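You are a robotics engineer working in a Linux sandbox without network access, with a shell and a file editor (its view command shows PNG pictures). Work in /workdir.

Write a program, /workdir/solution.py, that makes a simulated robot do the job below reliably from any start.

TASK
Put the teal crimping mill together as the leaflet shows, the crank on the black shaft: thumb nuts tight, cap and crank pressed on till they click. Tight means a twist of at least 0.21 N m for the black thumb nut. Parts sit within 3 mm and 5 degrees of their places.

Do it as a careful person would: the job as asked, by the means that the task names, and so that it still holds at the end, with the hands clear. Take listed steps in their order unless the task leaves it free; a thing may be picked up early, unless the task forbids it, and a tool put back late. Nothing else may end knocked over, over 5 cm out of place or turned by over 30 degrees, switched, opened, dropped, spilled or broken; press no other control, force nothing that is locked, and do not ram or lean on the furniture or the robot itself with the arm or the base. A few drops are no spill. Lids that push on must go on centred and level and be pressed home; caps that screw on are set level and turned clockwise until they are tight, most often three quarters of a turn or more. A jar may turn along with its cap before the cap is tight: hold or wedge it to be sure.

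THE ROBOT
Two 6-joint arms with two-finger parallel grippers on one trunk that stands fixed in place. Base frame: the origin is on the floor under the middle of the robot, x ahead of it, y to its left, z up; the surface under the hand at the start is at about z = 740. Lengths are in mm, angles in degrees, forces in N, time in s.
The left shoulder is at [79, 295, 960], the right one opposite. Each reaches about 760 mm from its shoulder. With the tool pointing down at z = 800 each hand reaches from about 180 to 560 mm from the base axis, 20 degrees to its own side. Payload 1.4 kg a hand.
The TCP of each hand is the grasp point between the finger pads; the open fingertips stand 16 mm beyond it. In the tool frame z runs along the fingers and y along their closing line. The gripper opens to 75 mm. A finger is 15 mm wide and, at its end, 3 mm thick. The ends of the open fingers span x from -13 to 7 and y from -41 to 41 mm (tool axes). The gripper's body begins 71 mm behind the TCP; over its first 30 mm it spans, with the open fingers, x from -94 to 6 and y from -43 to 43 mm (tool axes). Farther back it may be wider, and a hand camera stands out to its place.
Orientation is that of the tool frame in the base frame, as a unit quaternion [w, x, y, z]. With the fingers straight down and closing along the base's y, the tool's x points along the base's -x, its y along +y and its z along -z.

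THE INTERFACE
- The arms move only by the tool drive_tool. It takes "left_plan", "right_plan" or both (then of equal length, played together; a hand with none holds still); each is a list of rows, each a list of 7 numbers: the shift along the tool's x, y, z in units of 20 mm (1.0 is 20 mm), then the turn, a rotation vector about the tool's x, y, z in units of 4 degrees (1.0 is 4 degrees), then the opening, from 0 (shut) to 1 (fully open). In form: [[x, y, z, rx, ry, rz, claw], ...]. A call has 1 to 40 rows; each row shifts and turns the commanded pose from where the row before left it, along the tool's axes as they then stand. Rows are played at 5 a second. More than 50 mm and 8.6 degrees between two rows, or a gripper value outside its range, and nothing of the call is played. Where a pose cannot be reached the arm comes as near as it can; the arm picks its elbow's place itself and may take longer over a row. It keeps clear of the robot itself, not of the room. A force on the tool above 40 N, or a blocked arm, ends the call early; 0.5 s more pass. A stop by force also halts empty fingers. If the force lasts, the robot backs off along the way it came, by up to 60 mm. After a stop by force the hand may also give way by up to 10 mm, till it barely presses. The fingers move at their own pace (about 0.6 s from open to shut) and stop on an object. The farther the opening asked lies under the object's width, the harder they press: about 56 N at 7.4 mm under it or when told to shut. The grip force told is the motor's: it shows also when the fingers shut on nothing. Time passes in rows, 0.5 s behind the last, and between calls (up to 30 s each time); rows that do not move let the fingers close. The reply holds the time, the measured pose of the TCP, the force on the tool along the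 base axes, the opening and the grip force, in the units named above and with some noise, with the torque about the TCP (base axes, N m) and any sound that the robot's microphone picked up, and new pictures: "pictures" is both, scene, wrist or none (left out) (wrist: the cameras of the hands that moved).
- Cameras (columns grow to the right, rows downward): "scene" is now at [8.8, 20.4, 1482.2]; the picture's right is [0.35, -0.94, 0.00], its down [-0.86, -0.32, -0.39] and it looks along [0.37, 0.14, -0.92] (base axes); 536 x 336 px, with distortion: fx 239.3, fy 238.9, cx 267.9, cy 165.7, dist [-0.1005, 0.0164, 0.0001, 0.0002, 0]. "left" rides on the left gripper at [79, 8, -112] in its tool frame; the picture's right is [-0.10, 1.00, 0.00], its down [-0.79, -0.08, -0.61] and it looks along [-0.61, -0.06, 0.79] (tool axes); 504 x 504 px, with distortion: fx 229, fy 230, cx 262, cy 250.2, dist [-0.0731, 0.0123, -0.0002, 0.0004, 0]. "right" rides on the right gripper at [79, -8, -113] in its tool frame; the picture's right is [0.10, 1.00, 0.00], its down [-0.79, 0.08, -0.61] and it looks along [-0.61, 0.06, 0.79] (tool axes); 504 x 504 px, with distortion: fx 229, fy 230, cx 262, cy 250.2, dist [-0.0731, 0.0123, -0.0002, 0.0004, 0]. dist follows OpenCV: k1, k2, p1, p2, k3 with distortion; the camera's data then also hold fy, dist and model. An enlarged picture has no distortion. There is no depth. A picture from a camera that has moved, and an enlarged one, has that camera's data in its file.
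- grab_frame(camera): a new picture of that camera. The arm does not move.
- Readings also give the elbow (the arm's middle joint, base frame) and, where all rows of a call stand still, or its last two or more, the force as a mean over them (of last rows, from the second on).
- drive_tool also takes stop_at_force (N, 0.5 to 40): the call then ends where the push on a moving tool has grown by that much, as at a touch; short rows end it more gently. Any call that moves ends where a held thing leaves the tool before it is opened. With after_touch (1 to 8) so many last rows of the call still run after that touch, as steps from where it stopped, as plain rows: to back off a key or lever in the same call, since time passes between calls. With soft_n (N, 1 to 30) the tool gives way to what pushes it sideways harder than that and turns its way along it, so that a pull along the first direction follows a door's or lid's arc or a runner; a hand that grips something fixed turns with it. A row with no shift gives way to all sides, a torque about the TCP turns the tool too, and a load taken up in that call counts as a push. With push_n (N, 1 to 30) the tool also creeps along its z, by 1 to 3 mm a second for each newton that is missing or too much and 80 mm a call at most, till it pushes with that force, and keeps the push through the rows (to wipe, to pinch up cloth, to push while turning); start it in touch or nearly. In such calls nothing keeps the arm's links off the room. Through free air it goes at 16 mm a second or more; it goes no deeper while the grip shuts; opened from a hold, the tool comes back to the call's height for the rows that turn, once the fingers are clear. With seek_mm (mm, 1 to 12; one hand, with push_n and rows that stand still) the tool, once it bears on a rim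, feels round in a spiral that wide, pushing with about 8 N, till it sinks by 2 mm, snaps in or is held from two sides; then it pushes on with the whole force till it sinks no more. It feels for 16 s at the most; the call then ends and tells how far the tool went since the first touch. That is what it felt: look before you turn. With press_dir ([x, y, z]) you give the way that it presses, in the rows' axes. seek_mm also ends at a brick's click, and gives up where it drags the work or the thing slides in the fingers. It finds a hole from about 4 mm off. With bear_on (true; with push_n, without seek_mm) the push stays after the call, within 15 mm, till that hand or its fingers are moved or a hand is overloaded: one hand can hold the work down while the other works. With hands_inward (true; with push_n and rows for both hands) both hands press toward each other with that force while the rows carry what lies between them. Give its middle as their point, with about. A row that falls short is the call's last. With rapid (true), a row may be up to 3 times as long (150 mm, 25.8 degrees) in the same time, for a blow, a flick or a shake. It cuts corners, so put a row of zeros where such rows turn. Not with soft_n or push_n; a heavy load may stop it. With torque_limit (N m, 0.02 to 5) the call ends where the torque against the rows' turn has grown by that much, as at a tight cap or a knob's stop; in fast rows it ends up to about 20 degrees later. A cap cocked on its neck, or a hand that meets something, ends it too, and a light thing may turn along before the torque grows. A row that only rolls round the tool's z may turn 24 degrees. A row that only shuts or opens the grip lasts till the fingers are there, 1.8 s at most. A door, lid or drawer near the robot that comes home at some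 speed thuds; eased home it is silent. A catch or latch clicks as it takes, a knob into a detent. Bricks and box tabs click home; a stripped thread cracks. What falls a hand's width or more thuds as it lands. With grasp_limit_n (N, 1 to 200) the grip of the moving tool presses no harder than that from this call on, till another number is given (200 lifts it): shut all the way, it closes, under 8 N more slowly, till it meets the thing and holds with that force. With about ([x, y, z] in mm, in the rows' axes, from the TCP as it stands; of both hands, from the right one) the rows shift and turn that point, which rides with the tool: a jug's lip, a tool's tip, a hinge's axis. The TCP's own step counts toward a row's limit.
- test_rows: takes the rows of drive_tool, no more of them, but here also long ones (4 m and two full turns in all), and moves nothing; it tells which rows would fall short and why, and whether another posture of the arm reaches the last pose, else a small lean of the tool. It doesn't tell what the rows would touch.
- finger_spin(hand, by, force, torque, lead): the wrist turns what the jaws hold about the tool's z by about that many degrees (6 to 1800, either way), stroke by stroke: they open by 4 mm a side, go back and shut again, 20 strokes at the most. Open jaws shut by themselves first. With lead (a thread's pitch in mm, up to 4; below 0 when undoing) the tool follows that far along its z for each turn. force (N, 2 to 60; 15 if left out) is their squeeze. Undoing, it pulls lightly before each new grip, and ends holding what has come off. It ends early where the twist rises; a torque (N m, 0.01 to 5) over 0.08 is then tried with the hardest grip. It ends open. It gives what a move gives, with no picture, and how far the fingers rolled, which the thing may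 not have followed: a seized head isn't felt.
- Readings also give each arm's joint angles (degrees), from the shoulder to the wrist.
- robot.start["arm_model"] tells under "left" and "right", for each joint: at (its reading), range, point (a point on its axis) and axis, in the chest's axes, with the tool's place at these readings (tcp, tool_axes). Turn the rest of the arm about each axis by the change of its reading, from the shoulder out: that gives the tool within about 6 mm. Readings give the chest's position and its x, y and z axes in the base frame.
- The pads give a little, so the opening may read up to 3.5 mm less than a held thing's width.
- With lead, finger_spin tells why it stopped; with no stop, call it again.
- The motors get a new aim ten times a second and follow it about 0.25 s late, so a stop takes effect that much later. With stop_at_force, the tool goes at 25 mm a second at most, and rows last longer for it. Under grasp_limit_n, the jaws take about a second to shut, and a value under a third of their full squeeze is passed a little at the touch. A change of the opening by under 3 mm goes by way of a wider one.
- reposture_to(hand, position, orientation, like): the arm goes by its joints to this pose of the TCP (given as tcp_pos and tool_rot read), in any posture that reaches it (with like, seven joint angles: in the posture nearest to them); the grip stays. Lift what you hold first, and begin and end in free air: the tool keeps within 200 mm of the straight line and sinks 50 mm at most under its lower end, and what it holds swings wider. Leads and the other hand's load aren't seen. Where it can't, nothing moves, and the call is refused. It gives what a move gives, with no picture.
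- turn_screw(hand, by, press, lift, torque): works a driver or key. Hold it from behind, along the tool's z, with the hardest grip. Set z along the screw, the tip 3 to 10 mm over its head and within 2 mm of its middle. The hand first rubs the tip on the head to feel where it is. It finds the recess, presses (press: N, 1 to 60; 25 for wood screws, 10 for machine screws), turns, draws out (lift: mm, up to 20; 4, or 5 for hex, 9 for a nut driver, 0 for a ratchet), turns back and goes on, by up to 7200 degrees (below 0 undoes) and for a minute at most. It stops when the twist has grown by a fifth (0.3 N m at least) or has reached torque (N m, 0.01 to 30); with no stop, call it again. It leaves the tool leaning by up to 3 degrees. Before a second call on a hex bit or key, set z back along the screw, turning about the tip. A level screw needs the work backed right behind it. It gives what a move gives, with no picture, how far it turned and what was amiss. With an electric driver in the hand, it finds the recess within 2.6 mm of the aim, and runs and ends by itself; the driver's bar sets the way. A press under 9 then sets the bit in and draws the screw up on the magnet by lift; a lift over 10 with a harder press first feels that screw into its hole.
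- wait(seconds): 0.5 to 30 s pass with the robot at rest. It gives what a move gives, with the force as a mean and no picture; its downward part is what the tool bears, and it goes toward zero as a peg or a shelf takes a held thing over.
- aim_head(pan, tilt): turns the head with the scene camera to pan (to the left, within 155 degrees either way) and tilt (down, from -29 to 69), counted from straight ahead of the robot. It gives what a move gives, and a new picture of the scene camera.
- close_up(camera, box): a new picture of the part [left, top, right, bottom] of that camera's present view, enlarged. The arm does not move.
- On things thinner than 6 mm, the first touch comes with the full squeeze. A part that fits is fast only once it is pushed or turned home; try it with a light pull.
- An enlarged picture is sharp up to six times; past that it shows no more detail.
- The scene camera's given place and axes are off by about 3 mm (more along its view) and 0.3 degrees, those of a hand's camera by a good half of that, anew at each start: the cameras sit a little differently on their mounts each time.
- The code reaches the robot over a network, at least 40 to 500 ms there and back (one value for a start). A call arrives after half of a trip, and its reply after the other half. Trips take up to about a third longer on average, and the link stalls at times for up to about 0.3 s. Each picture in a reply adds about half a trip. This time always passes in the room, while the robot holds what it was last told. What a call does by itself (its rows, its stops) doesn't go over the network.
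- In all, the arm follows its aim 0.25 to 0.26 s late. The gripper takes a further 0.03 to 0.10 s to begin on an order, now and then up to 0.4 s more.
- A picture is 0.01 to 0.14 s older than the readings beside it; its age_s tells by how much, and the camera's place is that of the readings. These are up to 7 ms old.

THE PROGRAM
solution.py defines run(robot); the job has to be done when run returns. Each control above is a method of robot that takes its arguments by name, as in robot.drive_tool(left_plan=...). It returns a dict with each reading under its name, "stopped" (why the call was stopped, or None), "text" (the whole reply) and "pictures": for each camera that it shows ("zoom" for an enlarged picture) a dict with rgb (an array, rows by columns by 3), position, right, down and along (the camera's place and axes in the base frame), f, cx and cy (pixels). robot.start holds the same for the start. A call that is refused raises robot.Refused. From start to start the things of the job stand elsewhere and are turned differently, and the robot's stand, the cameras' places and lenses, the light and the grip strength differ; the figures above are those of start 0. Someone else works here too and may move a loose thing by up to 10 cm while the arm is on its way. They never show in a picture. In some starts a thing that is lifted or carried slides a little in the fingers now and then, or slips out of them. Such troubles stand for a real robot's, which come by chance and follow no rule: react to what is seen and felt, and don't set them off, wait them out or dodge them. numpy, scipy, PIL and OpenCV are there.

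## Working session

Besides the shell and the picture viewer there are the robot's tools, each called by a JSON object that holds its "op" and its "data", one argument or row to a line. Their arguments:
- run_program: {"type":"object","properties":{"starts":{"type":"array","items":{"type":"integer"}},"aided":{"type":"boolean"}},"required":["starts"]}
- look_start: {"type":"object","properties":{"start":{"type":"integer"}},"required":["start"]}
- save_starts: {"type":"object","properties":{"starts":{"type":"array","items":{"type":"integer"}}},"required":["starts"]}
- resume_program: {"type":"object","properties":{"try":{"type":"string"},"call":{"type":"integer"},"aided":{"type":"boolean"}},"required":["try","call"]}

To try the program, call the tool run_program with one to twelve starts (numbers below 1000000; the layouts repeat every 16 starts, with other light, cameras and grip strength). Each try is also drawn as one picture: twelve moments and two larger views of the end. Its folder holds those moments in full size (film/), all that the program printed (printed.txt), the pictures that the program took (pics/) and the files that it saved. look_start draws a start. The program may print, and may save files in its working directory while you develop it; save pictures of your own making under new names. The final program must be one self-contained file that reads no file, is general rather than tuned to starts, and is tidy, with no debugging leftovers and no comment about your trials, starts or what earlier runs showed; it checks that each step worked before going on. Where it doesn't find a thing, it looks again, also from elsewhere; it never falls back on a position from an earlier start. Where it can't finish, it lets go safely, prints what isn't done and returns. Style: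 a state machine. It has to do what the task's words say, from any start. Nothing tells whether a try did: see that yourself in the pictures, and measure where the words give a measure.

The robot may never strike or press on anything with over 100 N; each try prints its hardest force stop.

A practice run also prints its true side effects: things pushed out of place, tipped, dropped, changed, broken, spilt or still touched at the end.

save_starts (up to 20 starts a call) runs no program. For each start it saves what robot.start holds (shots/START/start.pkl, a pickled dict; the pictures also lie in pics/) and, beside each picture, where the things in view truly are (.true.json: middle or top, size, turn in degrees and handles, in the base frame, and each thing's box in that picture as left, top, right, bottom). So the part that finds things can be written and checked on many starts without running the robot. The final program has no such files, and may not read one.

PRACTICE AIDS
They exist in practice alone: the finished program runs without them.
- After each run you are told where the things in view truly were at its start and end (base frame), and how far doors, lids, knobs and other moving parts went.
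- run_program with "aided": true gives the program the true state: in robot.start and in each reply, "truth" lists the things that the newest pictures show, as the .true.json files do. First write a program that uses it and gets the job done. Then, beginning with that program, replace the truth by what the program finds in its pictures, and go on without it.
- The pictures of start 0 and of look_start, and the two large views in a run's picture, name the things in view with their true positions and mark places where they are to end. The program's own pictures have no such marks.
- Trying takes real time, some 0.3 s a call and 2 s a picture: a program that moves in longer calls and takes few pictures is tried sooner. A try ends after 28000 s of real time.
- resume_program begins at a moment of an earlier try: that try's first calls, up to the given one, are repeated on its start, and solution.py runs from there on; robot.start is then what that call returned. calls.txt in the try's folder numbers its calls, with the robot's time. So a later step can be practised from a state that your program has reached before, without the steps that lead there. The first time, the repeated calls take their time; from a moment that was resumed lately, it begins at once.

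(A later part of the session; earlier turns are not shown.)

```bash
cd /workdir; cat dev/src/b_kin.py dev/src/f_arm.py
```

```text
# -------------------------------------------------------------- kinematics

class Kinematics:
    """Closed-form model of one arm: swing, shoulder, elbow, wrist pitch, wrist yaw, roll."""

    JOINTS = [0, 1, 3, 4, 5, 6]
    STRAIGHT = np.array([0, 0, 90, 0, 90, 0.0])
    GIRTHS, UPPER_GIRTH = np.array([38, 41, 36, 32, 32]), 54

    def __init__(self, model, chest):
        self.points = apply(chest, np.array(model["point"])[self.JOINTS])
        self.axes = unit(np.array(model["axis"])[self.JOINTS]) @ chest[:3, :3].T
        self.at = np.array(model["at"])[self.JOINTS]
        self.tool = chest @ frame(nearest_rotation(np.array(model["tool_axes"]).T), model["tcp"])
        self.low, self.high = np.array(model["range"])[self.JOINTS].T
        tool, axes, points = self.chain(self.STRAIGHT)
        self.side = -np.sign(axes[0][2])
        self.base = np.r_[points[0][:2], points[1][2]]
        self.offset = points[1][0] - points[0][0]
        self.upper = points[2][2] - points[1][2]
        self.fore = (points[3] - points[2])[[0, 2]]
        self.link = points[4][0] - points[3][0]
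        self.wrist = apply(inverse(tool), [points[4][0], points[5][1], points[5][2]])

    def chain(self, q):
        """Tool pose, joint axes and a point on each axis."""
        rot, pos, axes, points = np.eye(3), np.zeros(3), [], []
        for point, axis, change in zip(self.points, self.axes, q - self.at):
            axes.append(rot @ axis)
            points.append(rot @ point + pos)
            step = rotation(axis * change)
            pos = pos + rot @ (point - step @ point)
            rot = rot @ step
        return frame(rot, pos) @ self.tool, np.array(axes), np.array(points)

    def forward(self, q):
        return self.chain(q)[0]

    def solve(self, poses):
        """Joint angles for tool poses (NaN out of reach), and the middles of balls that cover the arm from its wrist on."""
        x, z = poses[..., :3, 0], poses[..., :3, 2]
        wrist = poses[..., :3, :3] @ self.wrist + poses[..., :3, 3] - self.base
        swing = np.arctan2(wrist[..., 1], wrist[..., 0])
        out = np.stack([np.cos(swing), np.sin(swing), 0 * swing], -1)
        across = np.cross(UP, out)
        pitch = np.arctan2(-z[..., 2], (z * out).sum(-1))
        yaw = np.arcsin(np.clip((z * across).sum(-1), -1, 1))
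        normal = np.sin(pitch)[..., None] * out + np.cos(pitch)[..., None] * UP
        roll = np.arctan2((np.cross(-normal, x) * z).sum(-1), -(normal * x).sum(-1))
        r = np.hypot(wrist[..., 0], wrist[..., 1]) - self.offset - self.link * np.cos(pitch)
        h = wrist[..., 2] + self.link * np.sin(pitch)
        span, fore = np.hypot(r, h), np.hypot(*self.fore)
        with np.errstate(invalid="ignore"):
            lean = np.arctan2(r, h) - np.arccos((span ** 2 + self.upper ** 2 - fore ** 2) / (2 * span * self.upper))
        er, eh = self.upper * np.sin(lean), self.upper * np.cos(lean)
        dip = np.arctan2(eh - h, r - er) + math.atan2(self.fore[1], self.fore[0])
        q = np.stack([-self.side * swing, lean, dip - lean, pitch - dip, self.side * yaw, -self.side * roll], -1)
        elbow = out * (er + self.offset)[..., None] + UP * eh[..., None]
        knuckle = out * (r + self.offset)[..., None] + UP * h[..., None]
        balls = [wrist + 45 * normal, wrist + 72 * normal, *(knuckle + (elbow - knuckle) * k for k in (0, 0.25, 0.5)),
                 *(elbow * k for k in (0.4, 0.2, 0))]
        return np.degrees(q) + self.STRAIGHT, self.base + np.nan_to_num(np.stack(balls, -2))

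    def margin(self, q):
        """Degrees left to the nearest end of a joint or to the stretched elbow."""
        room = np.minimum(q - self.low, self.high - q)
        room[..., 2] = np.minimum(room[..., 2], (q[..., 2] - 22) / 2)
        return np.nan_to_num(room.min(-1), nan=-99)


# -------------------------------------------------------------------- hand

FULL_OPENING, TIP = 75.0, 15.0
TIP_CORNERS = np.array([(6.5, 0, TIP), (-6, 0, TIP)])
HOUSINGS = [Block("black", (-94, -43, -101), (6, 43, -60)), Block("black", (65, -21, -130), (93, 21, -100))]


def finger_edge(z):
    """Tool x of the sloped side of a finger at this depth."""
    return np.interp(z, (-52, -40, -20, 0, TIP), (-94, -65, -41, -20, -6))


def finger_thickness(z):
    return np.interp(z, (-60, -40, -12, TIP), (25, 20, 7, 3))


def hand_points(opening):
    """Points on the fingers, the gripper's body, its motor and its camera, in the tool frame."""
    points = [(x, side * (opening / 2 + y), z) for z in (TIP, 9, 2, -6, -15, -25, -36, -48)
              for x in np.linspace(finger_edge(z), 6.5, int(2 + (6.5 - finger_edge(z)) / (8 if z > -20 else 20)))
              for y in (0, finger_thickness(z)) for side in (-1, 1)]
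    half = max(43, opening / 2 + 25)
    points += [(x, y, -60) for x in np.linspace(-94, 6, 8) for y in (-half, -half / 2, 0, half / 2, half)]
    points += [(x, y, -101) for x in (-94, -44, 6) for y in (-43, 43)]
    points += [point for z in (-135, -170) for point in circle((-44, 0, z), 33, 6)[:, :3]]
    points += [(79 + x, y, -114 + z) for x in (-14, 14) for y in (-21, 0, 21) for z in (-16, 14)]
    return np.array(points + [(25, 0, -118), (48, 0, -116)], float)


def hand_gap(points, opening):
    """Distance from points in the tool frame to the fingers, the gripper's body and the camera."""
    x, y, z = points[..., 0], np.abs(points[..., 1]) - opening / 2, points[..., 2]
    fingers = np.max([0.72 * (finger_edge(z) - x), x - 6.5, z - TIP, -y, 0.95 * (y - finger_thickness(z)), -60 - z], 0)
    return np.min([fingers, *(block.distance(points) for block in HOUSINGS)], 0)


def hand_screens(opening):
    """The fingers and the gripper's body as solids that hide things from the hand's camera."""
    fingers = [Convex([(1, 0, 0), (0, 0, 1), (0, 0, -1), (0, -side, 0), (0, side, flare), (-0.71, 0, 0.71)],
                      [7.5, end, 66, 0.3 - opening / 2, opening / 2 + thick, 16])
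               for side in (-1, 1) for flare, end, thick in ((0.2, TIP + 1, 7), (0.5, 0, 1))]
    return fingers + [Block("black", (-94, -45, -130), (8, 45, -64))]


def finger_wires(opening):
    wires, z = [], 14.76
    for side in (-1, 1):
        inner, outer = side * (opening / 2 - 0.33), side * opening / 2
        corner = (-6.1, inner, z - 1)
        wires += [Wire("black", (6.5, outer + side * 6.44, -8), (6.5, outer + side * 2.76, z - 2), (0, side, 0), 14),
                  Wire("black", (6.5, inner + side * 2, z), (6.5, inner + side * 0.3, z), (0, 0, 1), 4),
                  Wire("black", (5, inner, z), corner, (0, -side, 1), 10),
                  Wire("black", corner, (-27.3, inner, -15), (-1, 0, 1), 14)]
    return wires


class Trouble(Exception):
    """A step did not go as it should."""


class Link:
    """The robot, with its latest readings and the sounds heard since they were last cleared."""

    def __init__(self, robot):
        self.robot, self.reading, self.heard = robot, robot.start, ""

    def call(self, control, **arguments):
        try:
            reply = getattr(self.robot, control)(**arguments)
        except self.robot.Refused as refusal:
            raise Trouble(f"{control} was refused: {refusal}") from refusal
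        if "left_tcp_pos" in reply:
            self.reading = reply
        self.heard += reply["text"]
        return reply

    @property
    def clicked(self):
        return "snap" in self.heard or "click" in self.heard

    def close_up(self, camera, view, points):
        """An enlarged picture of what the camera's view shows of these points."""
        pixels = view.project(points)
        box = np.r_[np.maximum(pixels.min(0), 0), np.minimum(pixels.max(0), view.size)]
        if min(box[2:] - box[:2]) < 8:
            raise Trouble("the thing to be looked at is out of view")
        return self.call("close_up", camera=camera, box=box.tolist())["pictures"]["zoom"]


class Arm:
    """One arm. Poses are true ones; a filter learns from pictures how far the readings are off."""

    LOCAL = np.array([2.2, 2.2, 2.2, 0.4, 0.4, 0.5])
    STIFFNESS = np.radians([80, 80, 80, 8, 8, 10]) * 1000
    PLAY = np.array([0.13, 0.36, 0.24, 0.27, 0.06, 0.2])

    def __init__(self, link, name):
        start = link.robot.start
        self.link, self.name = link, name
        chest = frame(nearest_rotation(np.array(start["chest axes"]).T), start["chest position"])
        self.kin = Kinematics(start["arm_model"][name], chest)
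        self.error = np.zeros(15)
        self.doubt = np.diag(np.r_[np.full(6, 2.5), np.full(3, 8.0), self.LOCAL] ** 2)
        self.mount, self.lens = np.zeros(3), start["pictures"][name]
        self.take_reading()
        self.lens_pose = inverse(self.read) @ View(self.lens).pose
        self.aim, self.opening, self.adrift, self.reloaded = self.read, self.width, False, True
        self.sag, self.play, self.led, self.load = np.zeros(6), np.zeros(6), self.angles, np.zeros(3)
        self.part, self.grip = None, None
        self.calibrated = False

    def value(self, key):
        return np.array(self.link.reading[f"{self.name}_{key}"], float)

    def take_reading(self):
        self.read = frame(Rotation.from_quat(np.roll(self.value("tool_rot"), -1)).as_matrix(), self.value("tcp_pos"))

    @property
    def width(self):
        return float(self.value("width"))

    @property
    def angles(self):
        q, told = self.kin.solve(self.read)[0], self.value("joint angles")[Kinematics.JOINTS]
        return q if np.abs(q - told).max() < 3 else told

    @property
    def pose(self):
        return self.placed(self.angles)

    def placed(self, q):
        return nudged(shift(*self.error[6:9]) @ self.kin.forward(q + self.error[:6]), self.error[9:])

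    def solve(self, poses):
        """The joint readings at which the tool truly has these poses, and the balls that cover the arm."""
        poses = shift(*-self.error[6:9] - self.error[9:12]) @ poses
        poses[..., :3, :3] = rotation(-self.error[12:]) @ poses[..., :3, :3]
        q, balls = self.kin.solve(poses)
        return q - self.error[:6], balls + self.error[6:9]

    def drift(self, before):
        """Let the local part of the error fade with the way that the joints have gone."""
        way = np.linalg.norm(self.angles - before)
        keep = math.exp(-way / 40 - 0.04 * min(way, 1))
        fade = np.r_[np.ones(9), np.full(6, keep)]
        self.error *= fade
        self.doubt = self.doubt * np.outer(fade, fade) + np.diag(np.r_[np.zeros(9), (1 - keep ** 2) * self.LOCAL ** 2])

    def rows(self, aims):
        rows, last = [], self.aim
        for aim in aims:
            step = inverse(last) @ aim
            rows.append([*(step[:3, 3] / 20), *(rotvec(step) / 4), float(np.clip(self.opening / FULL_OPENING, 0, 1))])
            last = aim
        return rows

    def drive(self, aims, **options):
        """Play commanded poses; gives why they were stopped, or None."""
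        for first in range(0, len(aims), 40):
            batch, before = aims[first:first + 40], self.angles
            reply = self.link.call("drive_tool", **{self.name + "_plan": self.rows(batch)}, **options)
            self.take_reading()
            self.drift(before)
            self.aim = batch[-1]
            if reply["stopped"] or "out of reach" in reply["text"]:
                self.aim, self.adrift = self.read, True
                return reply["stopped"] or self.stay()
            if "leant on" in reply["text"]:
                return "the arm leant on something"
        return None

    def stay(self):
        """Make the measured pose the commanded one, after a row that fell short."""
        self.link.call("reposture_to", hand=self.name, position=self.value("tcp_pos").tolist(),
                       orientation=self.value("tool_rot").tolist(), like=self.value("joint angles").tolist())
        self.take_reading()
        return "out of reach"

    def glide(self, knots, force=None, **options):
        """Pass through joint angles, leading each joint by its sag, its friction and the force to be put on."""
        aims, first, last = [], self.angles, self.angles
        load = np.zeros(3) if force is None else np.array(force, float)
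        for index, q in enumerate(knots):
            tool, axes, points = self.kin.chain(q)
            push = self.load + (load - self.load) * min(1, (index + 1) / min(3, len(knots)))
            led = q + np.cross(axes, tool[:3, 3] - points) @ push / self.STIFFNESS
            self.play = np.clip(self.play + (led - (self.led if index or self.load.any() else last)) / 0.12, -1, 1)
            last, self.led = q, led
            aims += steps(aims[-1] if aims else self.aim, self.kin.forward(led + self.sag + self.PLAY * self.play), 45, 8.4)
        self.load, stopped = load, self.drive(aims, **options)
        if stopped:
            self.load = np.zeros(3)
            if not ("torque_limit" in options and "torque" in stopped):
                raise Trouble(f"the {self.name} hand was stopped: {stopped}")
        elif force is None and self.adrift:
            self.aim, self.adrift = self.kin.forward(self.angles + self.sag + self.PLAY * self.play), False
        elif force is None:
            if self.read[2, 3] - tool[2, 3] > 14:
                raise Trouble(f"something holds up the {self.name} hand")
            self.sag += (last - self.angles) * (1 if self.reloaded or np.abs(last - first).max() > 8 else 0.6)
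            self.reloaded = False
        return not stopped

    def line(self, *poses, pace=8.0, force=None, **options):
        """Move along straight lines through poses, by pace millimetres a row; without a force, in free air."""
        way = [self.pose]
        for pose in poses:
            way += steps(way[-1], pose, pace, min(7.6, pace))
        knots = self.solve(np.array(way[1:]))[0]
        if self.kin.margin(knots).min() < -3:
            raise Trouble(f"the {self.name} arm does not reach there")
        return self.glide(knots, force, **options)

    def settle(self, pose, within=1.5, tries=2, give=4.0):
        """Move to a pose in free air and work off what the soft joints leave over."""
        for _ in range(tries):
            miss, sag = difference(pose, self.pose), self.sag.copy()
            if np.linalg.norm(miss) > within:
                self.line(pose)
                if difference(pose, self.pose) @ unit(miss) > max(give, 0.7 * np.linalg.norm(miss)):
                    self.sag = sag
                    raise Trouble(f"something holds up the {self.name} hand")

    def allows(self, pose):
        """Whether the robot lets the tool come down to this pose, with a little to spare toward its trunk."""
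        knots = self.solve(np.array([pose @ shift(z=-30), shift(-3, 0, -3) @ pose]))[0]
        aims = [self.kin.forward(q + self.sag) for q in (*np.linspace(self.angles, knots[0], 18)[1:], knots[1])]
        return f"{len(aims)} (row" not in self.link.call("test_rows", **{self.name + "_plan": self.rows(aims)})["text"]

    def set_opening(self, opening, **options):
        self.opening = opening
        if self.drive([self.aim], **options):
            self.drive([self.aim], **options)

    def open_to(self, opening):
        """Open the fingers, and farther if they still bear on something."""
        self.set_opening(opening)
        if self.width > opening + 1.2:
            self.set_opening(self.width + 6)

    def view(self, picture):
        """A hand picture with the camera where it truly is."""
        view = View(picture)
        self.read = view.pose @ inverse(self.lens_pose)
        return self.attach(view)

    @property
    def camera(self):
        return shift(*-self.mount) @ self.lens_pose

    def attach(self, view):
        view.pose, view.screens = self.pose @ self.camera, [(hand_screens(self.width), self.pose)]
        return view

    def look(self, centre=None, radius=0.0):
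        """A new picture, enlarged to the ball of this radius where a centre is given."""
        if centre is None:
            return self.view(self.link.call("grab_frame", camera=self.name)["pictures"][self.name])
        lens = View(self.lens)
        lens.pose = self.pose @ self.camera
        ball = centre + radius * np.r_[lens.pose[:3, :2].T, -lens.pose[:3, :2].T]
        return self.view(self.link.close_up(self.name, lens, ball))

    def sway(self, point):
        """How the error terms move the things that the camera sees at this point."""
        tool, axes, points = self.kin.chain(self.angles + self.error[:6])
        motion = np.c_[np.r_[np.radians(np.cross(axes, tool[:3, 3] - points)).T, axes.T], np.eye(6, 3), np.eye(6)]
        motion[:3] += np.radians(np.cross(motion[3:].T, point - tool[:3, 3])).T
        return -motion

    def prior(self, pose, own):
        """Prior for seeing a body whose pose has the prior own."""
        sway = self.sway(pose[:3, 3])
        return np.linalg.cholesky(sway @ self.doubt @ sway.T + own @ own.T)

    def learn(self, views, fit, pose, own):
        """Share out a fit's offset between the hand's error and the body's pose; gives the body's pose."""
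        sway, before = self.sway(pose[:3, 3]), self.pose
        both = sway @ self.doubt @ sway.T + own @ own.T
        share = np.linalg.solve(both, difference(fit.pose, pose))
        cross = self.doubt @ sway.T
        self.error += cross @ share
        self.doubt -= cross @ fit.information @ np.linalg.solve(np.eye(6) + both @ fit.information, cross.T)
        self.doubt = (self.doubt + self.doubt.T) / 2
        pose = nudged(pose, own @ own.T @ share)
        correction = pose @ inverse(fit.pose)
        self.error[9:] += difference(correction @ before, self.pose)
        for view in views:
            view.pose = correction @ view.pose
            view.screens = [(solids, correction @ place) for solids, place in view.screens]
        return pose

    def fit_fingers(self):
        """Find where the camera sits on the hand from the outline of the open fingers."""
        view, tool = self.look(apply(self.pose, (0, 0, 8)), self.width / 2 + 14), self.pose
        view.screens = []
        fit = align([view], finger_wires(self.width), tool, spread(1.7, 1.7, 1.7, 0.1, 0.1, 0.1), tries=600)
        if fit.support > 0.6:
            self.mount += apply(inverse(tool), fit.pose[:3, 3])
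        return fit.support > 0.6
```

```bash
cd /workdir; sed -n 1,400p dev/src/h_job.py
```

```text
# --------------------------------------------------------------------- job

class Step:
    """One part to fit and its seat on the mill.

    Heights are counted from the seat: at slide the part first touches, below guided it can only go the right way,
    and at rest it comes to lie until it is screwed or pressed.
    """

    def __init__(self, kind, y, z, slide, guided, rest=0.0):
        self.kind, self.seat, self.slide, self.guided, self.rest = kind, shift(0, y, z), slide, guided, rest
        self.name = kind.name + (" (left)" if y > 0 else " (right)" if y < 0 else "")


STEPS = [Step(BUSH, ROLLER_Y, BUSH_SEAT, 8, 4.5), Step(BUSH, -ROLLER_Y, BUSH_SEAT, 8, 4.5),
         Step(SILVER, ROLLER_Y, BUSH_SEAT, 18, 7), Step(BLACK, -ROLLER_Y, BUSH_SEAT, 18, 7),
         Step(BRIDGE, 0, POST_TOP, 42, 6),
         Step(NUT, POST_Y, BRIDGE_TOP, 12, 9, 7.3), Step(NUT, -POST_Y, BRIDGE_TOP, 12, 9, 7.3),
         Step(GEAR, ROLLER_Y, BRIDGE_TOP, 25, 15), Step(GEAR, -ROLLER_Y, BRIDGE_TOP, 34, 20),
         Step(CAP, ROLLER_Y, 111.5, 8.5, 5.5, 3), Step(CRANK, -ROLLER_Y, 111.7, 17.5, 11, 2)]
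SEARCH_ORDER = [BRIDGE, NUT, BLACK, CRANK, BUSH, CAP, SILVER, GEAR]
HEAD_POSES = [(0, 60), (14, 54), (-14, 65)]
PROBES = [(0, 0), (0, 0), (1.2, 0), (-1.2, 0), (0, 0), (2.5, 0), (-2.5, 0)]
TWIST, DETOUR, PATIENCE = 0.38, 4.0, 10
EXACT = spread(0.05, 0.05, 0.05, 0.01, 0.01, 0.01)
Match = collections.namedtuple("Match", "likeness handicap fit guess prior propped")


class Move:
    """A planned carry of a part by one arm, from the stand at which it is grasped to the one where it is put."""

    def __init__(self, cost, part, arm, way, gape, source, target, final):
        self.cost, self.part, self.arm, self.way, self.gape = cost, part, arm, way, gape
        self.source, self.target, self.final = source, target, final


def levelled(kind, pose, stand):
    """The stand, spun like the pose where the part is round."""
    if kind.symmetry:
        return stand
    return stand @ turn(z=rotvec(inverse(stand) @ pose)[2])


def from_above(point, width, depth, floor=None):
    """Grasps round an upright axis, from all sides."""
    return [pinch(point, lean, width, depth, floor, spin) for lean in (12, 0, 24, 36) for spin in range(0, 360, 20)]


class Crew:
    """Both arms and the cameras: getting about, and seeing where things are."""

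    def __init__(self, robot):
        self.link = Link(robot)
        self.arms = [Arm(self.link, name) for name in ("left", "right")]
        self.room = Room([Part(step.kind) for step in STEPS])
        self.done, self.mirages, self.looked = [], [], False
        self.troubles, self.random = 0, np.random.default_rng(1)

    @staticmethod
    def park_pose(arm):
        return tool_pose((210, 535 * arm.kin.side, 1020), 57 * arm.kin.side, 20)

    def swing_aside(self):
        """Take both hands from where they start, high over the bench, out of the head camera's view."""
        plans = {}
        for arm in self.arms:
            step = difference(self.park_pose(arm), arm.read)
            aims = [nudged(arm.aim, step * (k + 1) / 16) for k in range(16)]
            plans[arm.name + "_plan"], arm.aim = arm.rows(aims), aims[-1]
        self.link.call("drive_tool", **plans)
        for arm in self.arms:
            arm.take_reading()

    def park(self, but=None):
        for arm in self.arms:
            if arm is not but and np.linalg.norm((arm.pose - self.park_pose(arm))[:3, 3]) > 60:
                self.follow(arm, self.park_pose(arm))

    def travel(self, arm, goal):
        """Go to a pose by a free way; the other arm is parked first."""
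        self.park(but=arm)
        self.follow(arm, goal)

    def follow(self, arm, goal):
        way = self.room.route(arm, goal)
        if way is None:
            raise Trouble(f"no free way for the {arm.name} hand")
        if arm.adrift:
            arm.line(arm.pose)
        knots, last, poses = [], arm.read, [arm.kin.forward(q) for q in way]
        for index, q in enumerate(way):
            ahead = difference(poses[min(index + 1, len(way) - 1)], last)
            pace = min(38, 12 + min(index, len(way) - index))
            if index == len(way) - 1 or np.linalg.norm(ahead[:3]) > pace or np.linalg.norm(ahead[3:]) > pace / 5.2:
                knots.append(q)
                last = poses[index]
        try:
            arm.glide(knots)
            arm.settle(goal, 4)
        except Trouble:
            reached = int(np.argmin([np.linalg.norm(q - arm.angles) for q in knots]))
            if reached:
                arm.glide(knots[:reached][:-9:-1])
            raise

    def head_survey(self, pan, tilt):
        view = View(self.link.call("aim_head", pan=pan, tilt=tilt)["pictures"]["scene"])
        local = apply(inverse(view.pose), WORK_AREA)
        rays = local[:, :2] / local[:, 2:]
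        low, size = rays.min(0), np.ptp(rays, axis=0) / (3, 2)
        edge = np.array([(a, b) for a in (-0.03, 0.5, 1.03) for b in (-0.03, 0.5, 1.03)])
        tiles = [apply(view.pose, 500 * np.c_[low + size * (edge + cell), np.ones(9)]) for cell in np.ndindex(3, 2)]
        return Survey(View(stitch([self.link.close_up("scene", view, tile) for tile in tiles])), self.room)

    def find_mill(self, survey):
        score, pose = max(survey.find(MILL), key=lambda entry: entry[0], default=(0, None))
        if score > ALIKE:
            self.room.mill.pose = shift(*pose[:2, 3], BENCH) @ turn(z=(heading(pose[:2, 0]) + 90) % 180 - 90)

    def unseen(self):
        return [part for part in self.room.parts if not (part.seen or part.mounted)]

    def find_parts(self, survey):
        """Check the loose parts where they were last known, and search for those that are not there."""
        for part in self.unseen():
            part.seen = part.pose is not None and survey.confirms(part)
        for kind in SEARCH_ORDER:
            missing = sorted((part for part in self.unseen() if part.kind is kind), key=lambda part: part.pose is None)
            for score, pose in survey.find(kind, self.unseen(), self.looked) if missing else ():
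                say('      found', kind.name, round(score, 2), apply(pose, kind.middle), round(pose[2, 2], 1))
                claims = [part.middle for part in self.room.parts if part.seen or part.mounted] * 2 + self.mirages
                rivals = sum(np.linalg.norm(apply(pose, kind.middle) - spot) < 15 for spot in claims)
                if missing and score > ALIKE and rivals < 2:
                    part = missing.pop()
                    part.pose, part.seen = pose, True
                    part.glimpsed_from = survey.view.eye if self.looked or kind is CRANK else None
        self.looked = True

    def look_over(self, spot, distance, skip=()):
        """Bring an open hand to where its camera has a clear view of a spot; gives that arm."""
        stances = np.array(list(itertools.product(range(0, 360, 20), (-25, -10, 5, 20), (0, 55))))
        tools = np.array([tool_pose(spot, yaw, lean) @ shift(back, 0, -distance - back / 2) for yaw, lean, back in stances])
        costs = np.array([self.room.cost(arm, tools, FULL_OPENING, []) + np.abs(stances) @ (0, 0.025, 0.02) + (not arm.calibrated)
                          + self.room.blindness(arm, tools, shift(*spot)[None], skip) for arm in self.arms])
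        costs += 0.4 * self.troubles * self.random.random(costs.shape)
        index, choice = np.unravel_index(costs.argmin(), costs.shape)
        if not np.isfinite(costs.min()):
            return None
        arm = self.arms[index]
        if not arm.calibrated:
            self.calibrate(arm)
        arm.opening = FULL_OPENING
        self.travel(arm, tools[choice])
        return arm

    def assembly(self):
        return MILL.solids + [Moved(solid, step.seat[:3, 3]) for step, _ in self.done if step.kind is not CRANK
                              for solid in step.kind.solids]

    def sight_mill(self, arm, views, tries=1200):
        """Correct the hand's pose by pictures of the mill."""
        pose, fits = self.room.mill.pose, []
        if arm.part:
            arm.part.pose = arm.pose @ arm.grip
        others = self.room.bodies(self.room.mill, *(part for _, part in self.done))
        for width in (1, 2.5):
            if not fits or fits[0].support < 0.38:
                prior = width * arm.prior(pose, EXACT)
                fits.append(align(views, self.assembly(), pose, prior, others, int(tries * width)))
        fit = max(fits, key=lambda fit: fit.support)
        if fit.support < 0.24 or fit.count < 40:
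            raise Trouble(f"the {arm.name} hand's camera does not make out the mill")
        arm.learn(views, fit, pose, EXACT)

    def sight_grip(self, arm, views):
        """Measure how the held part sits in the fingers; a small tilt of a small part cannot be told."""
        kind, tool, views = arm.part.kind, arm.pose, [arm.attach(view) for view in views]
        pose, fits = tool @ arm.grip, []
        for sigmas in ((2.5, 0.7, 2.5, 0.2, 0.2, 0.2), (4, 0.7, 4, 1.2, 6, 1.5)):
            prior = about(np.kron(np.eye(2), tool[:3, :3]) @ spread(*sigmas), pose, apply(tool, (0, 0, 8)))
            fits.append(align(views, kind.solids, pose, prior, self.room.bodies(arm.part), 1500))
        tilted = not kind.small and np.linalg.norm(difference(fits[1].pose, pose)[3:]) > 45 / kind.size
        fit = fits[int(fits[1].support > fits[0].support + (-0.005 if tilted else 0.06))]
        if fit.support < 0.2 or arm.width < 2.5:
            raise Trouble(f"the {kind.name} is not seen in the fingers")
        arm.part.pose = fit.pose
        arm.grip = inverse(tool) @ arm.part.pose

    def sight_both(self, arm):
        """Look at the held part and at the mill."""
        kind, pose = arm.part.kind, arm.pose @ arm.grip
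        spots = apply(pose, [(0, y, -4) for y in (-POST_Y, POST_Y)] if kind is BRIDGE else [(0, 0, 6)])
        views = [arm.look()]
        views.append(arm.look(min(spots, key=lambda spot: np.linalg.norm(spot - views[0].eye)), 30))
        self.sight_mill(arm, views)
        self.sight_grip(arm, views[::-1] if kind.small else views)

    def known_matches(self, arm, view, part):
        """Matches of a part that lies as it is believed to, or end for end."""
        kind, others = part.kind, self.room.bodies(part)
        own = spread(4, 4, 2.5, 2.5, 2.5, 3) if part.propped else spread(4, 4, 0.5, 0.3, 0.3, 3)
        for index, guess in enumerate([part.pose, *kind.twins(part.pose)]):
            prior = about(own, guess, part.middle)
            fit = align([view], kind.solids, guess, arm.prior(guess, prior), others, 2500)
            yield Match(likeness(view, kind, fit, others), 0.04 * index * kind.small, fit, guess, prior, part.propped)

    def fallen_matches(self, arm, view, part, eye, handicap):
        """Matches of a part that was seen from this eye: in one of its rests, or propped up by something."""
        kind, toward, wide = part.kind, unit(eye - part.middle), 3 + part.kind.size / 10
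        rests = self.room.resting_poses(kind, kind.rests, eye, apply(part.pose, kind.mark), [part])
        for propped, own in ((False, spread(wide, wide, 0.5, 0.3, 0.3, 9)),
                             (True, np.c_[spread(wide, wide, 2, 7, 7, 9), np.r_[9 * toward, 0, 0, 0]])):
            guesses = [shift(*8 * propped * toward) @ rest for rest in rests]
            priors = [about(own, guess, apply(guess, kind.middle)) for guess in guesses]
            score, fit, index = best_fit(view, kind, guesses, list(map(arm.prior, guesses, priors)),
                                         self.room.bodies(part), 4, 900)
            if fit:
                yield Match(score, handicap + propped * max(0.06 - 0.015 * self.troubles, -0.02),
                            fit, guesses[index], priors[index], propped)

    def sight_part(self, arm, part):
        """Look at a loose part from close by and correct its pose and the hand's."""
        kind, glimpsed = part.kind, part.glimpsed_from is not None
        view = arm.look(part.middle, kind.size + (38 if glimpsed else 22))
        if glimpsed:
            matches = list(self.fallen_matches(arm, view, part, part.glimpsed_from, 0))
        else:
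            matches = list(self.known_matches(arm, view, part))
            if kind.small and 0.15 < max(match.likeness for match in matches) < PLAINLY_ALIKE:
                matches += self.fallen_matches(arm, view, part, view.eye, 0.08)
        say('      likeness', *[f'{m.likeness:.2f}/{angle(m.fit.pose[:3, 2], UP):.0f}' for m in matches])
        best = max(matches, key=lambda match: match.likeness - match.handicap, default=None)
        if best is None or best.likeness < NEAR_ALIKE:
            if glimpsed:
                self.mirages.append(part.middle)
                part.pose = None
            raise Trouble(f"the {kind.name} is not where it seemed to be")
        pose = arm.learn([view], best.fit, best.guess, best.prior)
        part.pose = shift(z=best.propped * max(0, BENCH - kind.lowest(pose))) @ pose
        part.propped, part.glimpsed_from = best.propped, None

    def sight_mounted(self, arm, part):
        """Look at a part on the mill and correct its height, and the way it points."""
        kind = part.kind
        views = [arm.look(), arm.look(part.middle, kind.size + 14)]
        self.sight_mill(arm, views)
        prior = spread(0.6, 0.6, 3, 30 / kind.size / 2, 30 / kind.size / 2, 8 if kind is CRANK else 0.5)
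        fit = align(views[::-1], kind.solids, part.pose, prior, self.room.bodies(part), 1500)
        if fit.support < 0.22:
            return False
        spin = rotvec(inverse(part.pose) @ fit.pose)[2] if kind is CRANK else 0
        part.pose = shift(z=fit.pose[2, 3] - part.pose[2, 3]) @ part.pose @ turn(z=spin)
        return True

    def calibrate(self, arm):
        """Learn the arm's errors from its fingers and from two views of the mill."""
        mill = self.room.mill.pose
        bearing = heading(mill[:2, 3] - arm.kin.base[:2])
        arm.opening, fingers = FULL_OPENING, False
        for yaw, tilt, back, height in ((bearing * 0.3, 10, 85, 190), (bearing * 1.3, 25, 40, 150)):
            spot = mill[:3, 3] + turn(z=bearing)[:3, :3] @ (-back, 0, height + 30 * (len(self.done) > 3))
            while arm.kin.margin(arm.solve(tool_pose(spot, yaw, tilt))[0]) < 8:
                spot -= turn(z=bearing)[:3, :3] @ (10, 0, 0)
            self.travel(arm, tool_pose(spot, yaw, tilt))
            fingers = fingers or arm.fit_fingers()
            self.sight_mill(arm, [arm.look()], 5000)
        arm.calibrated = True


class Job(Crew):
    """The state machine; each state returns the next one, and a Trouble leads to recover."""

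    def __init__(self, robot):
        super().__init__(robot)
        self.ways = {kind: grasps(kind) for kind in SEARCH_ORDER}
        self.todo, self.move = list(STEPS), None
        self.secured, self.pressed, self.drag = False, False, 0.0

    @property
    def step(self):
        return self.todo[0]

    @property
    def seat(self):
        return self.room.mill.pose @ self.step.seat

    # ---- choosing

    def seats(self):
        """The poses in which the part of this step may go on, and what each costs."""
        if self.step.kind is CRANK:
            yaws = np.arange(-180, 180, 15)
            return [self.seat @ turn(z=yaw - 90) for yaw in yaws], np.minimum(np.abs(yaws), 1 + np.abs(yaws) / 180)
        yaws = (0, 180) if self.step.kind is BRIDGE else (0,)
        return [self.seat @ turn(z=yaw) for yaw in yaws], np.zeros(len(yaws))

    def best_move(self, part, held=None):
        """The cheapest carry toward the seat; where a new grip is needed, it ends on the bench."""
        kind, ways, (seats, extra) = part.kind, self.ways[part.kind], self.seats()
        dislike = np.array([way.cost for way in ways])
        goal = Reach(self.room, self.arms, part, seats, ways, RELEASE / 2, self.step.slide + 8, True)
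        roomy, tight = (Reach(self.room, self.arms, part, [kind.squared(part.pose)], ways, gape) for gape in (APPROACH, NARROW))
        stands, onward = goal.stand, goal.cost + extra[:, None, None]
        first = np.minimum(roomy.cost[0], tight.cost[0] + 2) + dislike
        if held:
            first = np.full(first.shape, np.inf)
            first[self.arms.index(held.arm), ways.index(held.way)] = 0
        places = self.room.free_places(part) if held or (first + onward).min() > DETOUR + 1 else []
        if places:
            stage = Reach(self.room, self.arms, part, places, ways, APPROACH, spin=30)
            stands = np.concatenate([stands, stage.stand])
            for _ in range(3):
                rest = np.minimum((stage.cost + dislike + onward.min(0)).min((1, 2)), 100 if held else np.inf)
                onward = np.concatenate([onward[:len(seats)], stage.cost + DETOUR + rest[:, None, None]])
        if held:
            onward[:len(seats)] = np.inf
        cost = first + onward
        k, i, j = np.unravel_index(cost.argmin(), cost.shape)
        source, gape = (roomy, APPROACH) if roomy.cost[0, i, j] <= tight.cost[0, i, j] + 2 else (tight, NARROW)
        return Move(cost[k, i, j], part, self.arms[i], ways[j], gape, source.stand[0, i, j], stands[k, i, j], k < len(seats))

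    def reach_over(self, ways, turns=(0,)):
        """Bring a hand over the mounted part so that it can follow it through the turns; gives the grasp, or None."""
        part, options = self.move.part, []
        for arm in self.arms:
            for way in ways:
                tools = np.array([part.pose @ turn(z=spin) @ way.pose for spin in turns])
                tools = np.concatenate([tools[:1] @ shift(z=-STANDOFF), tools])
                costs = self.room.cost(arm, tools, way.width + LOOSE, [part])
                own = body_gap(part.kind.solids, apply(way.pose, hand_points(way.width + LOOSE))).min()
                cost = costs.mean() + costs.max() + way.cost + 0.3 * (arm is not self.move.arm) + ramp(own, 2, 0) * 9
                options.append((cost + 0.5 * self.troubles * self.random.random(), arm, way))
        cost, arm, way = min(options, key=lambda option: option[0])
        if not np.isfinite(cost):
            return None
        if not arm.calibrated:
            self.calibrate(arm)
        self.move.arm, self.move.way, arm.opening = arm, way, way.width + LOOSE
        self.travel(arm, part.pose @ way.pose @ shift(z=-STANDOFF))
        arm.settle(part.pose @ way.pose @ shift(z=-STANDOFF))
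        self.check_mounted()
        return way

    def close_in(self):
        """Go from over the mounted part into the chosen grasp."""
        arm, tool = self.move.arm, self.move.part.pose @ self.move.way.pose
        arm.settle(tool @ shift(z=-16))
        self.sight_mill(arm, [arm.look()])
        arm.line(tool, pace=4)

    def check_mounted(self):
        move = self.move
        if not self.sight_mounted(move.arm, move.part):
            move.part.mounted, move.part.pose = False, None
            raise Trouble(f"the {move.part.kind.name} is not seen on its seat")
        say('      height', round(move.part.pose[2, 3] - self.seat[2, 3], 1), round(heading(move.part.pose[:2, 0])))

    def back_off(self, arm):
        arm.line(arm.pose @ shift(z=-STANDOFF), pace=5)

    # ---- states: finding and fetching

    def start(self):
        self.swing_aside()
        return self.survey

    def survey(self):
        """Look over the bench; a part that is not seen still counts as being in the way where it last was."""
        self.park()
        surveys = []
        for part in self.room.parts:
            part.seen = False
        for pan, tilt in HEAD_POSES:
            if not surveys or self.unseen():
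                surveys.append(self.head_survey(pan, tilt))
                if self.room.mill.pose is None:
                    self.find_mill(surveys[-1])
                self.find_parts(surveys[-1])
        if self.room.mill.pose is None:
            raise Trouble("the base is not seen")
        self.room.chart(surveys[0])
        return self.plan

    def loose(self):
        """The parts that would do for this step."""
        return [part for part in self.room.parts if part.kind is self.step.kind and not part.mounted]

    def search(self):
        """Look with a hand's camera round the mill and behind the holders, where the head's may not see."""
        spots = apply(self.room.mill.pose, [(55, 0, 20), (-45, 0, 20), (10, 115, 10), (10, -115, 10)])
        for spot in [*spots, *((x + 60, y, BENCH + 10) for x, y, _ in self.room.holders)]:
            arm = self.look_over(spot, 130)
            if arm:
                self.find_parts(Survey(arm.look(spot, 140), self.room))
            if all(part.pose is not None for part in self.loose()):
                return self.plan
        raise Trouble(f"a {self.step.kind.name} is not found")

    def examine(self):
        part = next(part for part in self.loose() if part.glimpsed_from is not None)
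```

```bash
cd /workdir; sed -n 400,800p dev/src/h_job.py
```

```text
        part = next(part for part in self.loose() if part.glimpsed_from is not None)
        arm = self.look_over(part.middle, 45 + part.kind.size / 2, [part])
        if not arm:
            self.mirages.append(part.middle)
            part.pose = None
            raise Trouble(f"no hand gets near the {part.kind.name}")
        self.sight_part(arm, part)
        return self.plan

    def plan(self):
        self.move, self.secured = None, False
        if any(part.pose is None for part in self.loose()):
            return self.search
        if any(part.glimpsed_from is not None for part in self.loose()):
            return self.examine
        move = min(map(self.best_move, self.loose()), key=lambda move: move.cost + 5 * (not move.part.seen))
        self.move, arm = move, move.arm
        if not np.isfinite(move.cost):
            return self.shove
        if not arm.calibrated:
            self.calibrate(arm)
        arm.opening = move.way.width + move.gape
        for stand in (move.source, move.target):
            if not arm.allows(stand @ move.way.pose):
                self.room.shunned.append((arm.name, stand @ move.way.pose, 12))
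                self.troubles += 0.2
                return self.plan
        return self.approach

    def shove(self):
        """Push a part that no grasp can take out of its corner."""
        move, part = self.move, self.move.part
        ways = self.room.shoves(self.arms, part)
        if not ways:
            self.mirages.append(part.middle)
            raise Trouble(f"no hand can take the {part.kind.name} from where it lies")
        _, arm, tools = min(ways, key=lambda way: way[0] + 0.7 * self.troubles * self.random.random())
        if not arm.calibrated:
            self.calibrate(arm)
        move.arm, arm.opening, planned = arm, 0, part.middle
        self.travel(arm, tools[0])
        self.sight_part(arm, part)
        tools = shift(*(part.middle - planned)[:2]) @ tools
        arm.line(*tools[:2], pace=4)
        arm.settle(tools[1])
        arm.line(tools[-1], pace=3, force=0 * UP)
        arm.line(shift(z=30) @ tools[-2], pace=5)
        part.pose = shift(*SHOVE * unit(tools[-1, :3, 3] - tools[1, :3, 3])) @ part.pose
        part.doubt_pose()
        self.troubles += 0.5
        return self.survey

    def approach(self):
        move, arm, part = self.move, self.move.arm, self.move.part
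        planned, grasp = part.pose, inverse(part.pose) @ move.source @ move.way.pose
        self.travel(arm, part.pose @ grasp @ shift(z=-STANDOFF))
        for _ in range(3):
            self.sight_part(arm, part)
            if np.linalg.norm(difference(part.pose, planned)) > 16:
                self.troubles += 0.25
                return self.plan
            hover = part.pose @ grasp @ shift(z=-STANDOFF)
            if np.linalg.norm(difference(hover, arm.pose)) < 5:
                break
            arm.settle(hover, tries=3)
        arm.line(part.pose @ grasp @ shift(z=-14), pace=6)
        arm.line(part.pose @ grasp, pace=4)
        arm.settle(part.pose @ grasp, give=7)
        move.source = part.pose @ grasp @ inverse(move.way.pose)
        return self.grasp

    def grasp(self):
        move, arm, part = self.move, self.move.arm, self.move.part
        arm.set_opening(0, grasp_limit_n=200)
        if not -4.5 < arm.width - move.way.width < 2.5:
            raise Trouble(f"the fingers missed the {part.kind.name}")
        arm.part, arm.grip = part, inverse(arm.pose) @ part.pose
        arm.grip[1, 3] -= apply(arm.grip, apply(inverse(part.pose) @ move.source @ move.way.pose, (0, 0, 8)))[1]
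        arm.reloaded = True
        arm.line(shift(z=30) @ arm.pose, pace=6)
        self.sight_grip(arm, [arm.look(apply(arm.pose @ arm.grip, part.kind.middle), part.kind.size + 10)])
        return self.carry if move.final else self.put_down

    def holding_pose(self, stand):
        """The tool pose that brings the held part to a stand."""
        arm = self.move.arm
        return levelled(arm.part.kind, stand @ self.move.way.pose @ arm.grip, stand) @ inverse(arm.grip)

    def put_down(self):
        move, arm = self.move, self.move.arm
        tool = self.holding_pose(move.target)
        self.travel(arm, shift(z=30) @ tool)
        arm.line(shift(z=8) @ tool, pace=4)
        arm.line(shift(z=-5) @ tool, pace=2, force=0 * UP)
        arm.line(shift(z=-1) @ arm.pose, force=0 * UP)
        self.let_go(move.target, LOOSE)
        self.troubles += 0.5
        if move.part.overturned or move.part.kind.small:
            move.part.doubt_pose()
        return self.survey

    def let_go(self, pose, gape):
        move, arm = self.move, self.move.arm
        arm.open_to(max(move.way.width, arm.width) + gape)
        move.part.pose, move.part.propped, arm.part, arm.reloaded = pose, False, None, True
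        self.back_off(arm)

    def carry(self):
        aside = self.room.mill.pose[:3, 1] * (-11 if self.step.kind is BLACK else 0)
        self.travel(self.move.arm, self.holding_pose(shift(*aside[:2], self.step.slide + 14) @ self.move.target))
        return self.line_up

    # ---- states: putting a part on

    def offset(self):
        """The step from its target to where the held part is."""
        held = self.move.arm.pose @ self.move.arm.grip
        return difference(held, levelled(self.move.part.kind, held, self.move.target))

    def axes(self):
        return level_axes(self.move.target @ self.move.way.pose)

    def above(self, height, aside=(0, 0), tip=0.0):
        """The tool pose that holds the part so far above its target, tipped forward about the edge of its foot."""
        move, arm = self.move, self.move.arm
        stand = move.target @ tipped(move.way.pose, tip) @ inverse(move.target)
        stand = stand @ levelled(arm.part.kind, arm.pose @ arm.grip, move.target)
        return shift(*np.array(aside) @ self.axes() + height * UP) @ stand @ inverse(arm.grip)

    def line_up(self):
        arm, slide = self.move.arm, self.step.slide
        for _ in range(3):
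            self.sight_both(arm)
            far = np.linalg.norm(self.offset() * [1, 1, 0, 2, 2, 1]) > 6
            arm.line(self.above(slide + 10), pace=4)
            if not far:
                break
        return self.insert

    def hook_in(self, aside):
        """Dip the edge of a blunt foot into the hole, push it to the far wall and straighten up."""
        arm, slide, back = self.move.arm, self.step.slide, np.array(aside) - (2, 0)
        arm.line(self.above(slide + 9, back, TIPPED), self.above(slide + 5, back, TIPPED), pace=3)
        self.sight_both(arm)
        arm.line(self.above(slide + 2.5, back, TIPPED), pace=2)
        arm.line(self.above(slide - 1, back, TIPPED), pace=1, force=0 * UP)
        arm.line(*[self.above(slide - 1.5, back, TIPPED)] * 3, force=-3 * UP)
        arm.line(self.above(slide - 1.5, aside, TIPPED), pace=0.5, force=self.axes()[0] - 3 * UP)
        arm.line(self.above(slide - 1.5, aside, -3), pace=1, force=self.axes()[0] - 3 * UP)

    def hover(self, height, aside):
        """Come down through free air to a height just over a rim, as truly as the joints allow."""
        arm = self.move.arm
        arm.line(self.above(height + 3, aside), pace=2)
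        self.sight_both(arm)
        arm.line(self.above(height, aside), pace=1.5)
        for _ in range(2):
            if np.linalg.norm(self.offset()[:2] - (aside @ self.axes())[:2]) > 0.7:
                arm.line(self.above(height + 3, aside), self.above(height, aside), pace=1.5)

    def sink(self, aside):
        """Lower the part for as long as it follows; where it catches, push it down and toward the middle."""
        arm, step = self.move.arm, self.step
        for _ in range(14):
            height = self.offset()[2]
            arm.line(self.above(max(height - 7, step.rest - 2), aside), pace=1.2, force=0 * UP)
            say('      sink', self.offset())
            if step.rest + 1.5 < self.offset()[2] < height - 4.5:
                continue
            self.sight_both(arm)
            miss = self.offset()
            say('      miss', miss)
            if miss[2] < min(step.rest + 3, step.guided):
                return True
            inward = aside @ self.axes() - np.r_[miss[:2], 0]
            arm.line(*[self.above(miss[2] - 2.5, aside)] * 4, force=inward / max(1, np.linalg.norm(inward)) - 4 * UP)
            say('      push', self.offset())
            if self.offset()[2] > miss[2] - 2:
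                return miss[2] < step.guided
        return False

    def insert(self):
        arm, rim = self.move.arm, self.step.slide
        self.link.heard, self.pressed = "", False
        for aside in np.array(PROBES):
            if self.step.kind is BUSH:
                self.hook_in(aside)
            else:
                self.hover(rim + 2.5, aside)
            if self.sink(aside):
                return self.release
            rim = min(self.offset()[2], self.step.slide)
            arm.line(shift(z=5) @ arm.pose, pace=2, force=0 * UP)
        raise Trouble(f"the {arm.part.kind.name} does not go into its place")

    def release(self):
        move, arm = self.move, self.move.arm
        if self.step.kind in (CAP, CRANK):
            self.push_home(arm, 18 if np.linalg.norm(arm.grip[:3, 3]) < 25 else 0)
        arm.line(arm.pose, arm.pose, force=0 * UP)
        move.part.mounted = True
        self.let_go(shift(z=0 if self.secured else self.step.rest) @ move.target, RELEASE)
        return self.screw if self.step.kind is NUT else self.inspect

    # ---- states: making a part fast

    def inspect(self):
        """Measure how the part sits, and tell what it still needs."""
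        self.check_mounted()
        kind, pose = self.step.kind, self.move.part.pose
        down = pose[2, 3] - self.seat[2, 3] < 2
        if kind is NUT:
            return self.finish if down and self.secured else self.screw
        if not (self.secured or down and (self.pressed or not self.step.rest)):
            return self.press
        return self.swing if kind is CRANK and abs(self.crank_error()) > 3 else self.finish

    def revisit(self):
        """Look at the seat from another side."""
        if not self.reach_over(from_above((0, 0, self.step.kind.points[:, 2].max() + 6), 30, 15)):
            raise Trouble("no hand gets a view of the seat")
        return self.inspect

    def push_home(self, arm, most):
        """Press straight down, harder and harder, until there is a click or the hand slides off."""
        force, first = 0, arm.pose
        while force < most and not self.link.clicked:
            force += 3
            arm.line(*[arm.pose] * 3, force=-force * UP)
            say('      press', force, difference(arm.pose, first), arm.value('wrist_force'))
            if np.linalg.norm(difference(arm.pose, first)[:3]) > 8 + 0.3 * force:
                break
        for share in (0.6, 0.3, 0):
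            arm.line(*[arm.pose] * 3, force=-share * force * UP)
        self.secured = self.link.clicked
        self.pressed = self.pressed or force >= most > 0

    def press(self):
        kind = self.step.kind
        top = 23 if kind is CRANK else kind.points[:, 2].max()
        self.troubles += 0.5
        if not self.reach_over(from_above((0, 0, top + 4), -LOOSE, TIP)):
            raise Trouble(f"no hand has room to press the {kind.name}")
        self.close_in()
        arm = self.move.arm
        arm.line(shift(z=-7) @ arm.pose, pace=1.5, force=0 * UP)
        self.push_home(arm, 33 if self.step.rest else 9)
        self.back_off(arm)
        return self.inspect

    def grip_to_turn(self, ways, degrees):
        """Close in on the mounted part for a stroke as long as there is room for; gives the tool's poses along it."""
        for share in (1, 0.75, 0.5, 0.25):
            if self.reach_over(ways, np.linspace(0, share * degrees, 2 + int(abs(share * degrees) / 20))):
                self.close_in()
                spins = np.linspace(0, share * degrees, 2 + int(abs(share * degrees) / 7.5))
                return [self.move.part.pose @ turn(z=spin) @ self.move.way.pose for spin in spins]
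        raise Trouble(f"no hand has room to turn the {self.step.kind.name}")

    def grip_mounted(self, force):
        arm = self.move.arm
        arm.set_opening(0, grasp_limit_n=force)
        if abs(arm.width - self.move.way.width + 1) > 4:
            raise Trouble(f"the fingers missed the {self.step.kind.name}")

    def screw(self):
        part, self.secured = self.move.part, False
        self.troubles += 0.5
        arc = self.grip_to_turn(from_above((0, 0, 9), 28, 9, 4), -160)
        arm, drags = self.move.arm, []
        stroke = np.linalg.norm(difference(arc[-1], arc[0])[3:])
        for _ in range(int(2900 / stroke)):
            self.grip_mounted(20)
            lower = shift(z=max(self.seat[2, 3] - part.pose[2, 3], -stroke / 288))
            push = 2.0 * (part.pose[2, 3] - self.seat[2, 3] > 6)
            if not arm.line(*arc[1:], force=-push * UP, torque_limit=0.12):
                self.drag = np.median(drags) if len(drags) > 2 else self.drag
                return self.tighten
            drags.append(arm.value("moment")[2])
            arm.set_opening(self.move.way.width + LOOSE)
            part.pose, arc = lower @ part.pose, [lower @ pose for pose in arc]
            arm.line(*arc[-2::-1])
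        self.back_off(arm)
        return self.inspect

    def tighten(self):
        """Turn on in small steps with a hard grip until the twist exceeds the wrist's own drag by enough."""
        arm, way = self.move.arm, self.move.way
        arm.set_opening(way.width + LOOSE)
        start = self.move.part.pose
        now = rotvec(inverse(start) @ arm.pose @ inverse(way.pose))[2]
        arm.line(start @ turn(z=now) @ way.pose)
        now, twists = now + 45 * (now < -100), [0]
        arm.settle(start @ turn(z=now) @ way.pose, tries=3)
        self.grip_mounted(200)
        while not self.secured and len(twists) < 24:
            goal = start @ turn(z=now - 2 * len(twists)) @ way.pose
            arm.line(goal, goal, force=0 * UP)
            twists.append(arm.value("moment")[2] - max(self.drag, 0.05))
            say('      twist', len(twists), round(float(twists[-1]), 2), round(float(self.drag), 2), difference(arm.pose, goal), arm.width)
            self.secured = np.mean(twists[-2:]) > TWIST
        arm.line(arm.pose, force=0 * UP)
        arm.set_opening(way.width + LOOSE)
        self.back_off(arm)
        return self.inspect

    def crank_error(self):
        """The turn that makes the crank point at the right post, as in the leaflet."""
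        return wrap(heading(self.seat[:2, 0]) - 90 - heading(self.move.part.pose[:2, 0]))

    def swing(self):
        self.troubles += 0.5
        arc = self.grip_to_turn(from_above((44, 0, 40), 18, 9), self.crank_error())
        arm, move = self.move.arm, self.move
        self.grip_mounted(20)
        arm.line(*arc[1:], arc[-1], pace=4, force=0 * UP)
        arm.set_opening(move.way.width + LOOSE)
        move.part.pose = arc[-1] @ inverse(move.way.pose)
        self.back_off(arm)
        return self.inspect

    def finish(self):
        part = self.move.part
        part.pose = part.pose if part.kind is CRANK else self.seat
        self.done.append((self.todo.pop(0), part))
        self.move, self.troubles, self.room.shunned, self.mirages = None, 0, [], []
        return self.survey if self.todo else self.leave

    # ---- states: trouble and the end

    def recover(self):
        """Get the hand clear, then go on from what is known about the part."""
        move = self.move
        if move is None:
            return self.survey if self.todo else self.leave
        arm, part = move.arm, move.part
        self.link.call("wait", seconds=0.5)
        arm.take_reading()
        arm.load = np.zeros(3)
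        self.room.shunned.append((arm.name, arm.pose, 1 + self.troubles / 2))
        if arm.part:
            part.pose = arm.pose @ arm.grip
            near = move.final and np.linalg.norm(part.pose[:2, 3] - self.seat[:2, 3]) < 12
            if arm.width > 2.5:
                return self.set_aside(near * (self.seat[2, 3] + self.step.slide + 14 - part.pose[2, 3]))
            arm.part, part.mounted, part.pose = None, near, shift(z=self.step.rest) @ move.target if near else None
        if arm.opening == 0:
            arm.open_to(arm.width + LOOSE)
        if self.room.gap(apply(arm.pose, hand_points(arm.width)), []).min() < 15:
            self.back_off(arm)
        if part.mounted:
            return self.revisit
        part.doubt_pose()
        self.move = None
        return self.survey

    def set_aside(self, rise):
        """Lift the held part clear and find a place on the bench for it, so that it can be taken anew."""
        move, arm = self.move, self.move.arm
        if rise > 0:
            arm.line(shift(z=rise) @ arm.pose, pace=3, force=0 * UP)
        aside = self.best_move(move.part, move)
        if not np.isfinite(aside.cost):
            return self.carry if move.final else self.put_down
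        self.move = aside
        return self.put_down

    def leave(self):
        self.park()
        print("The mill is put together.")

    def give_up(self):
        """Put down what is held, take the hands away and tell what is left."""
        for state in (self.recover, self.park):
            try:
                if state() == self.put_down:
                    self.put_down()
            except Trouble as trouble:
                print(f"While letting go: {trouble}.")
        print("Not done:", ", ".join(step.name for step in self.todo) or "parking the hands")

    def run(self, state=None):
        state = state or self.start
        while state:
            try:
                state = state()
            except Trouble as trouble:
                print(f"Trouble: {trouble}.")
                self.troubles += 1
                state = self.recover
            if state and self.troubles > PATIENCE:
                return self.give_up()


def run(robot):
    Job(robot).run()
```

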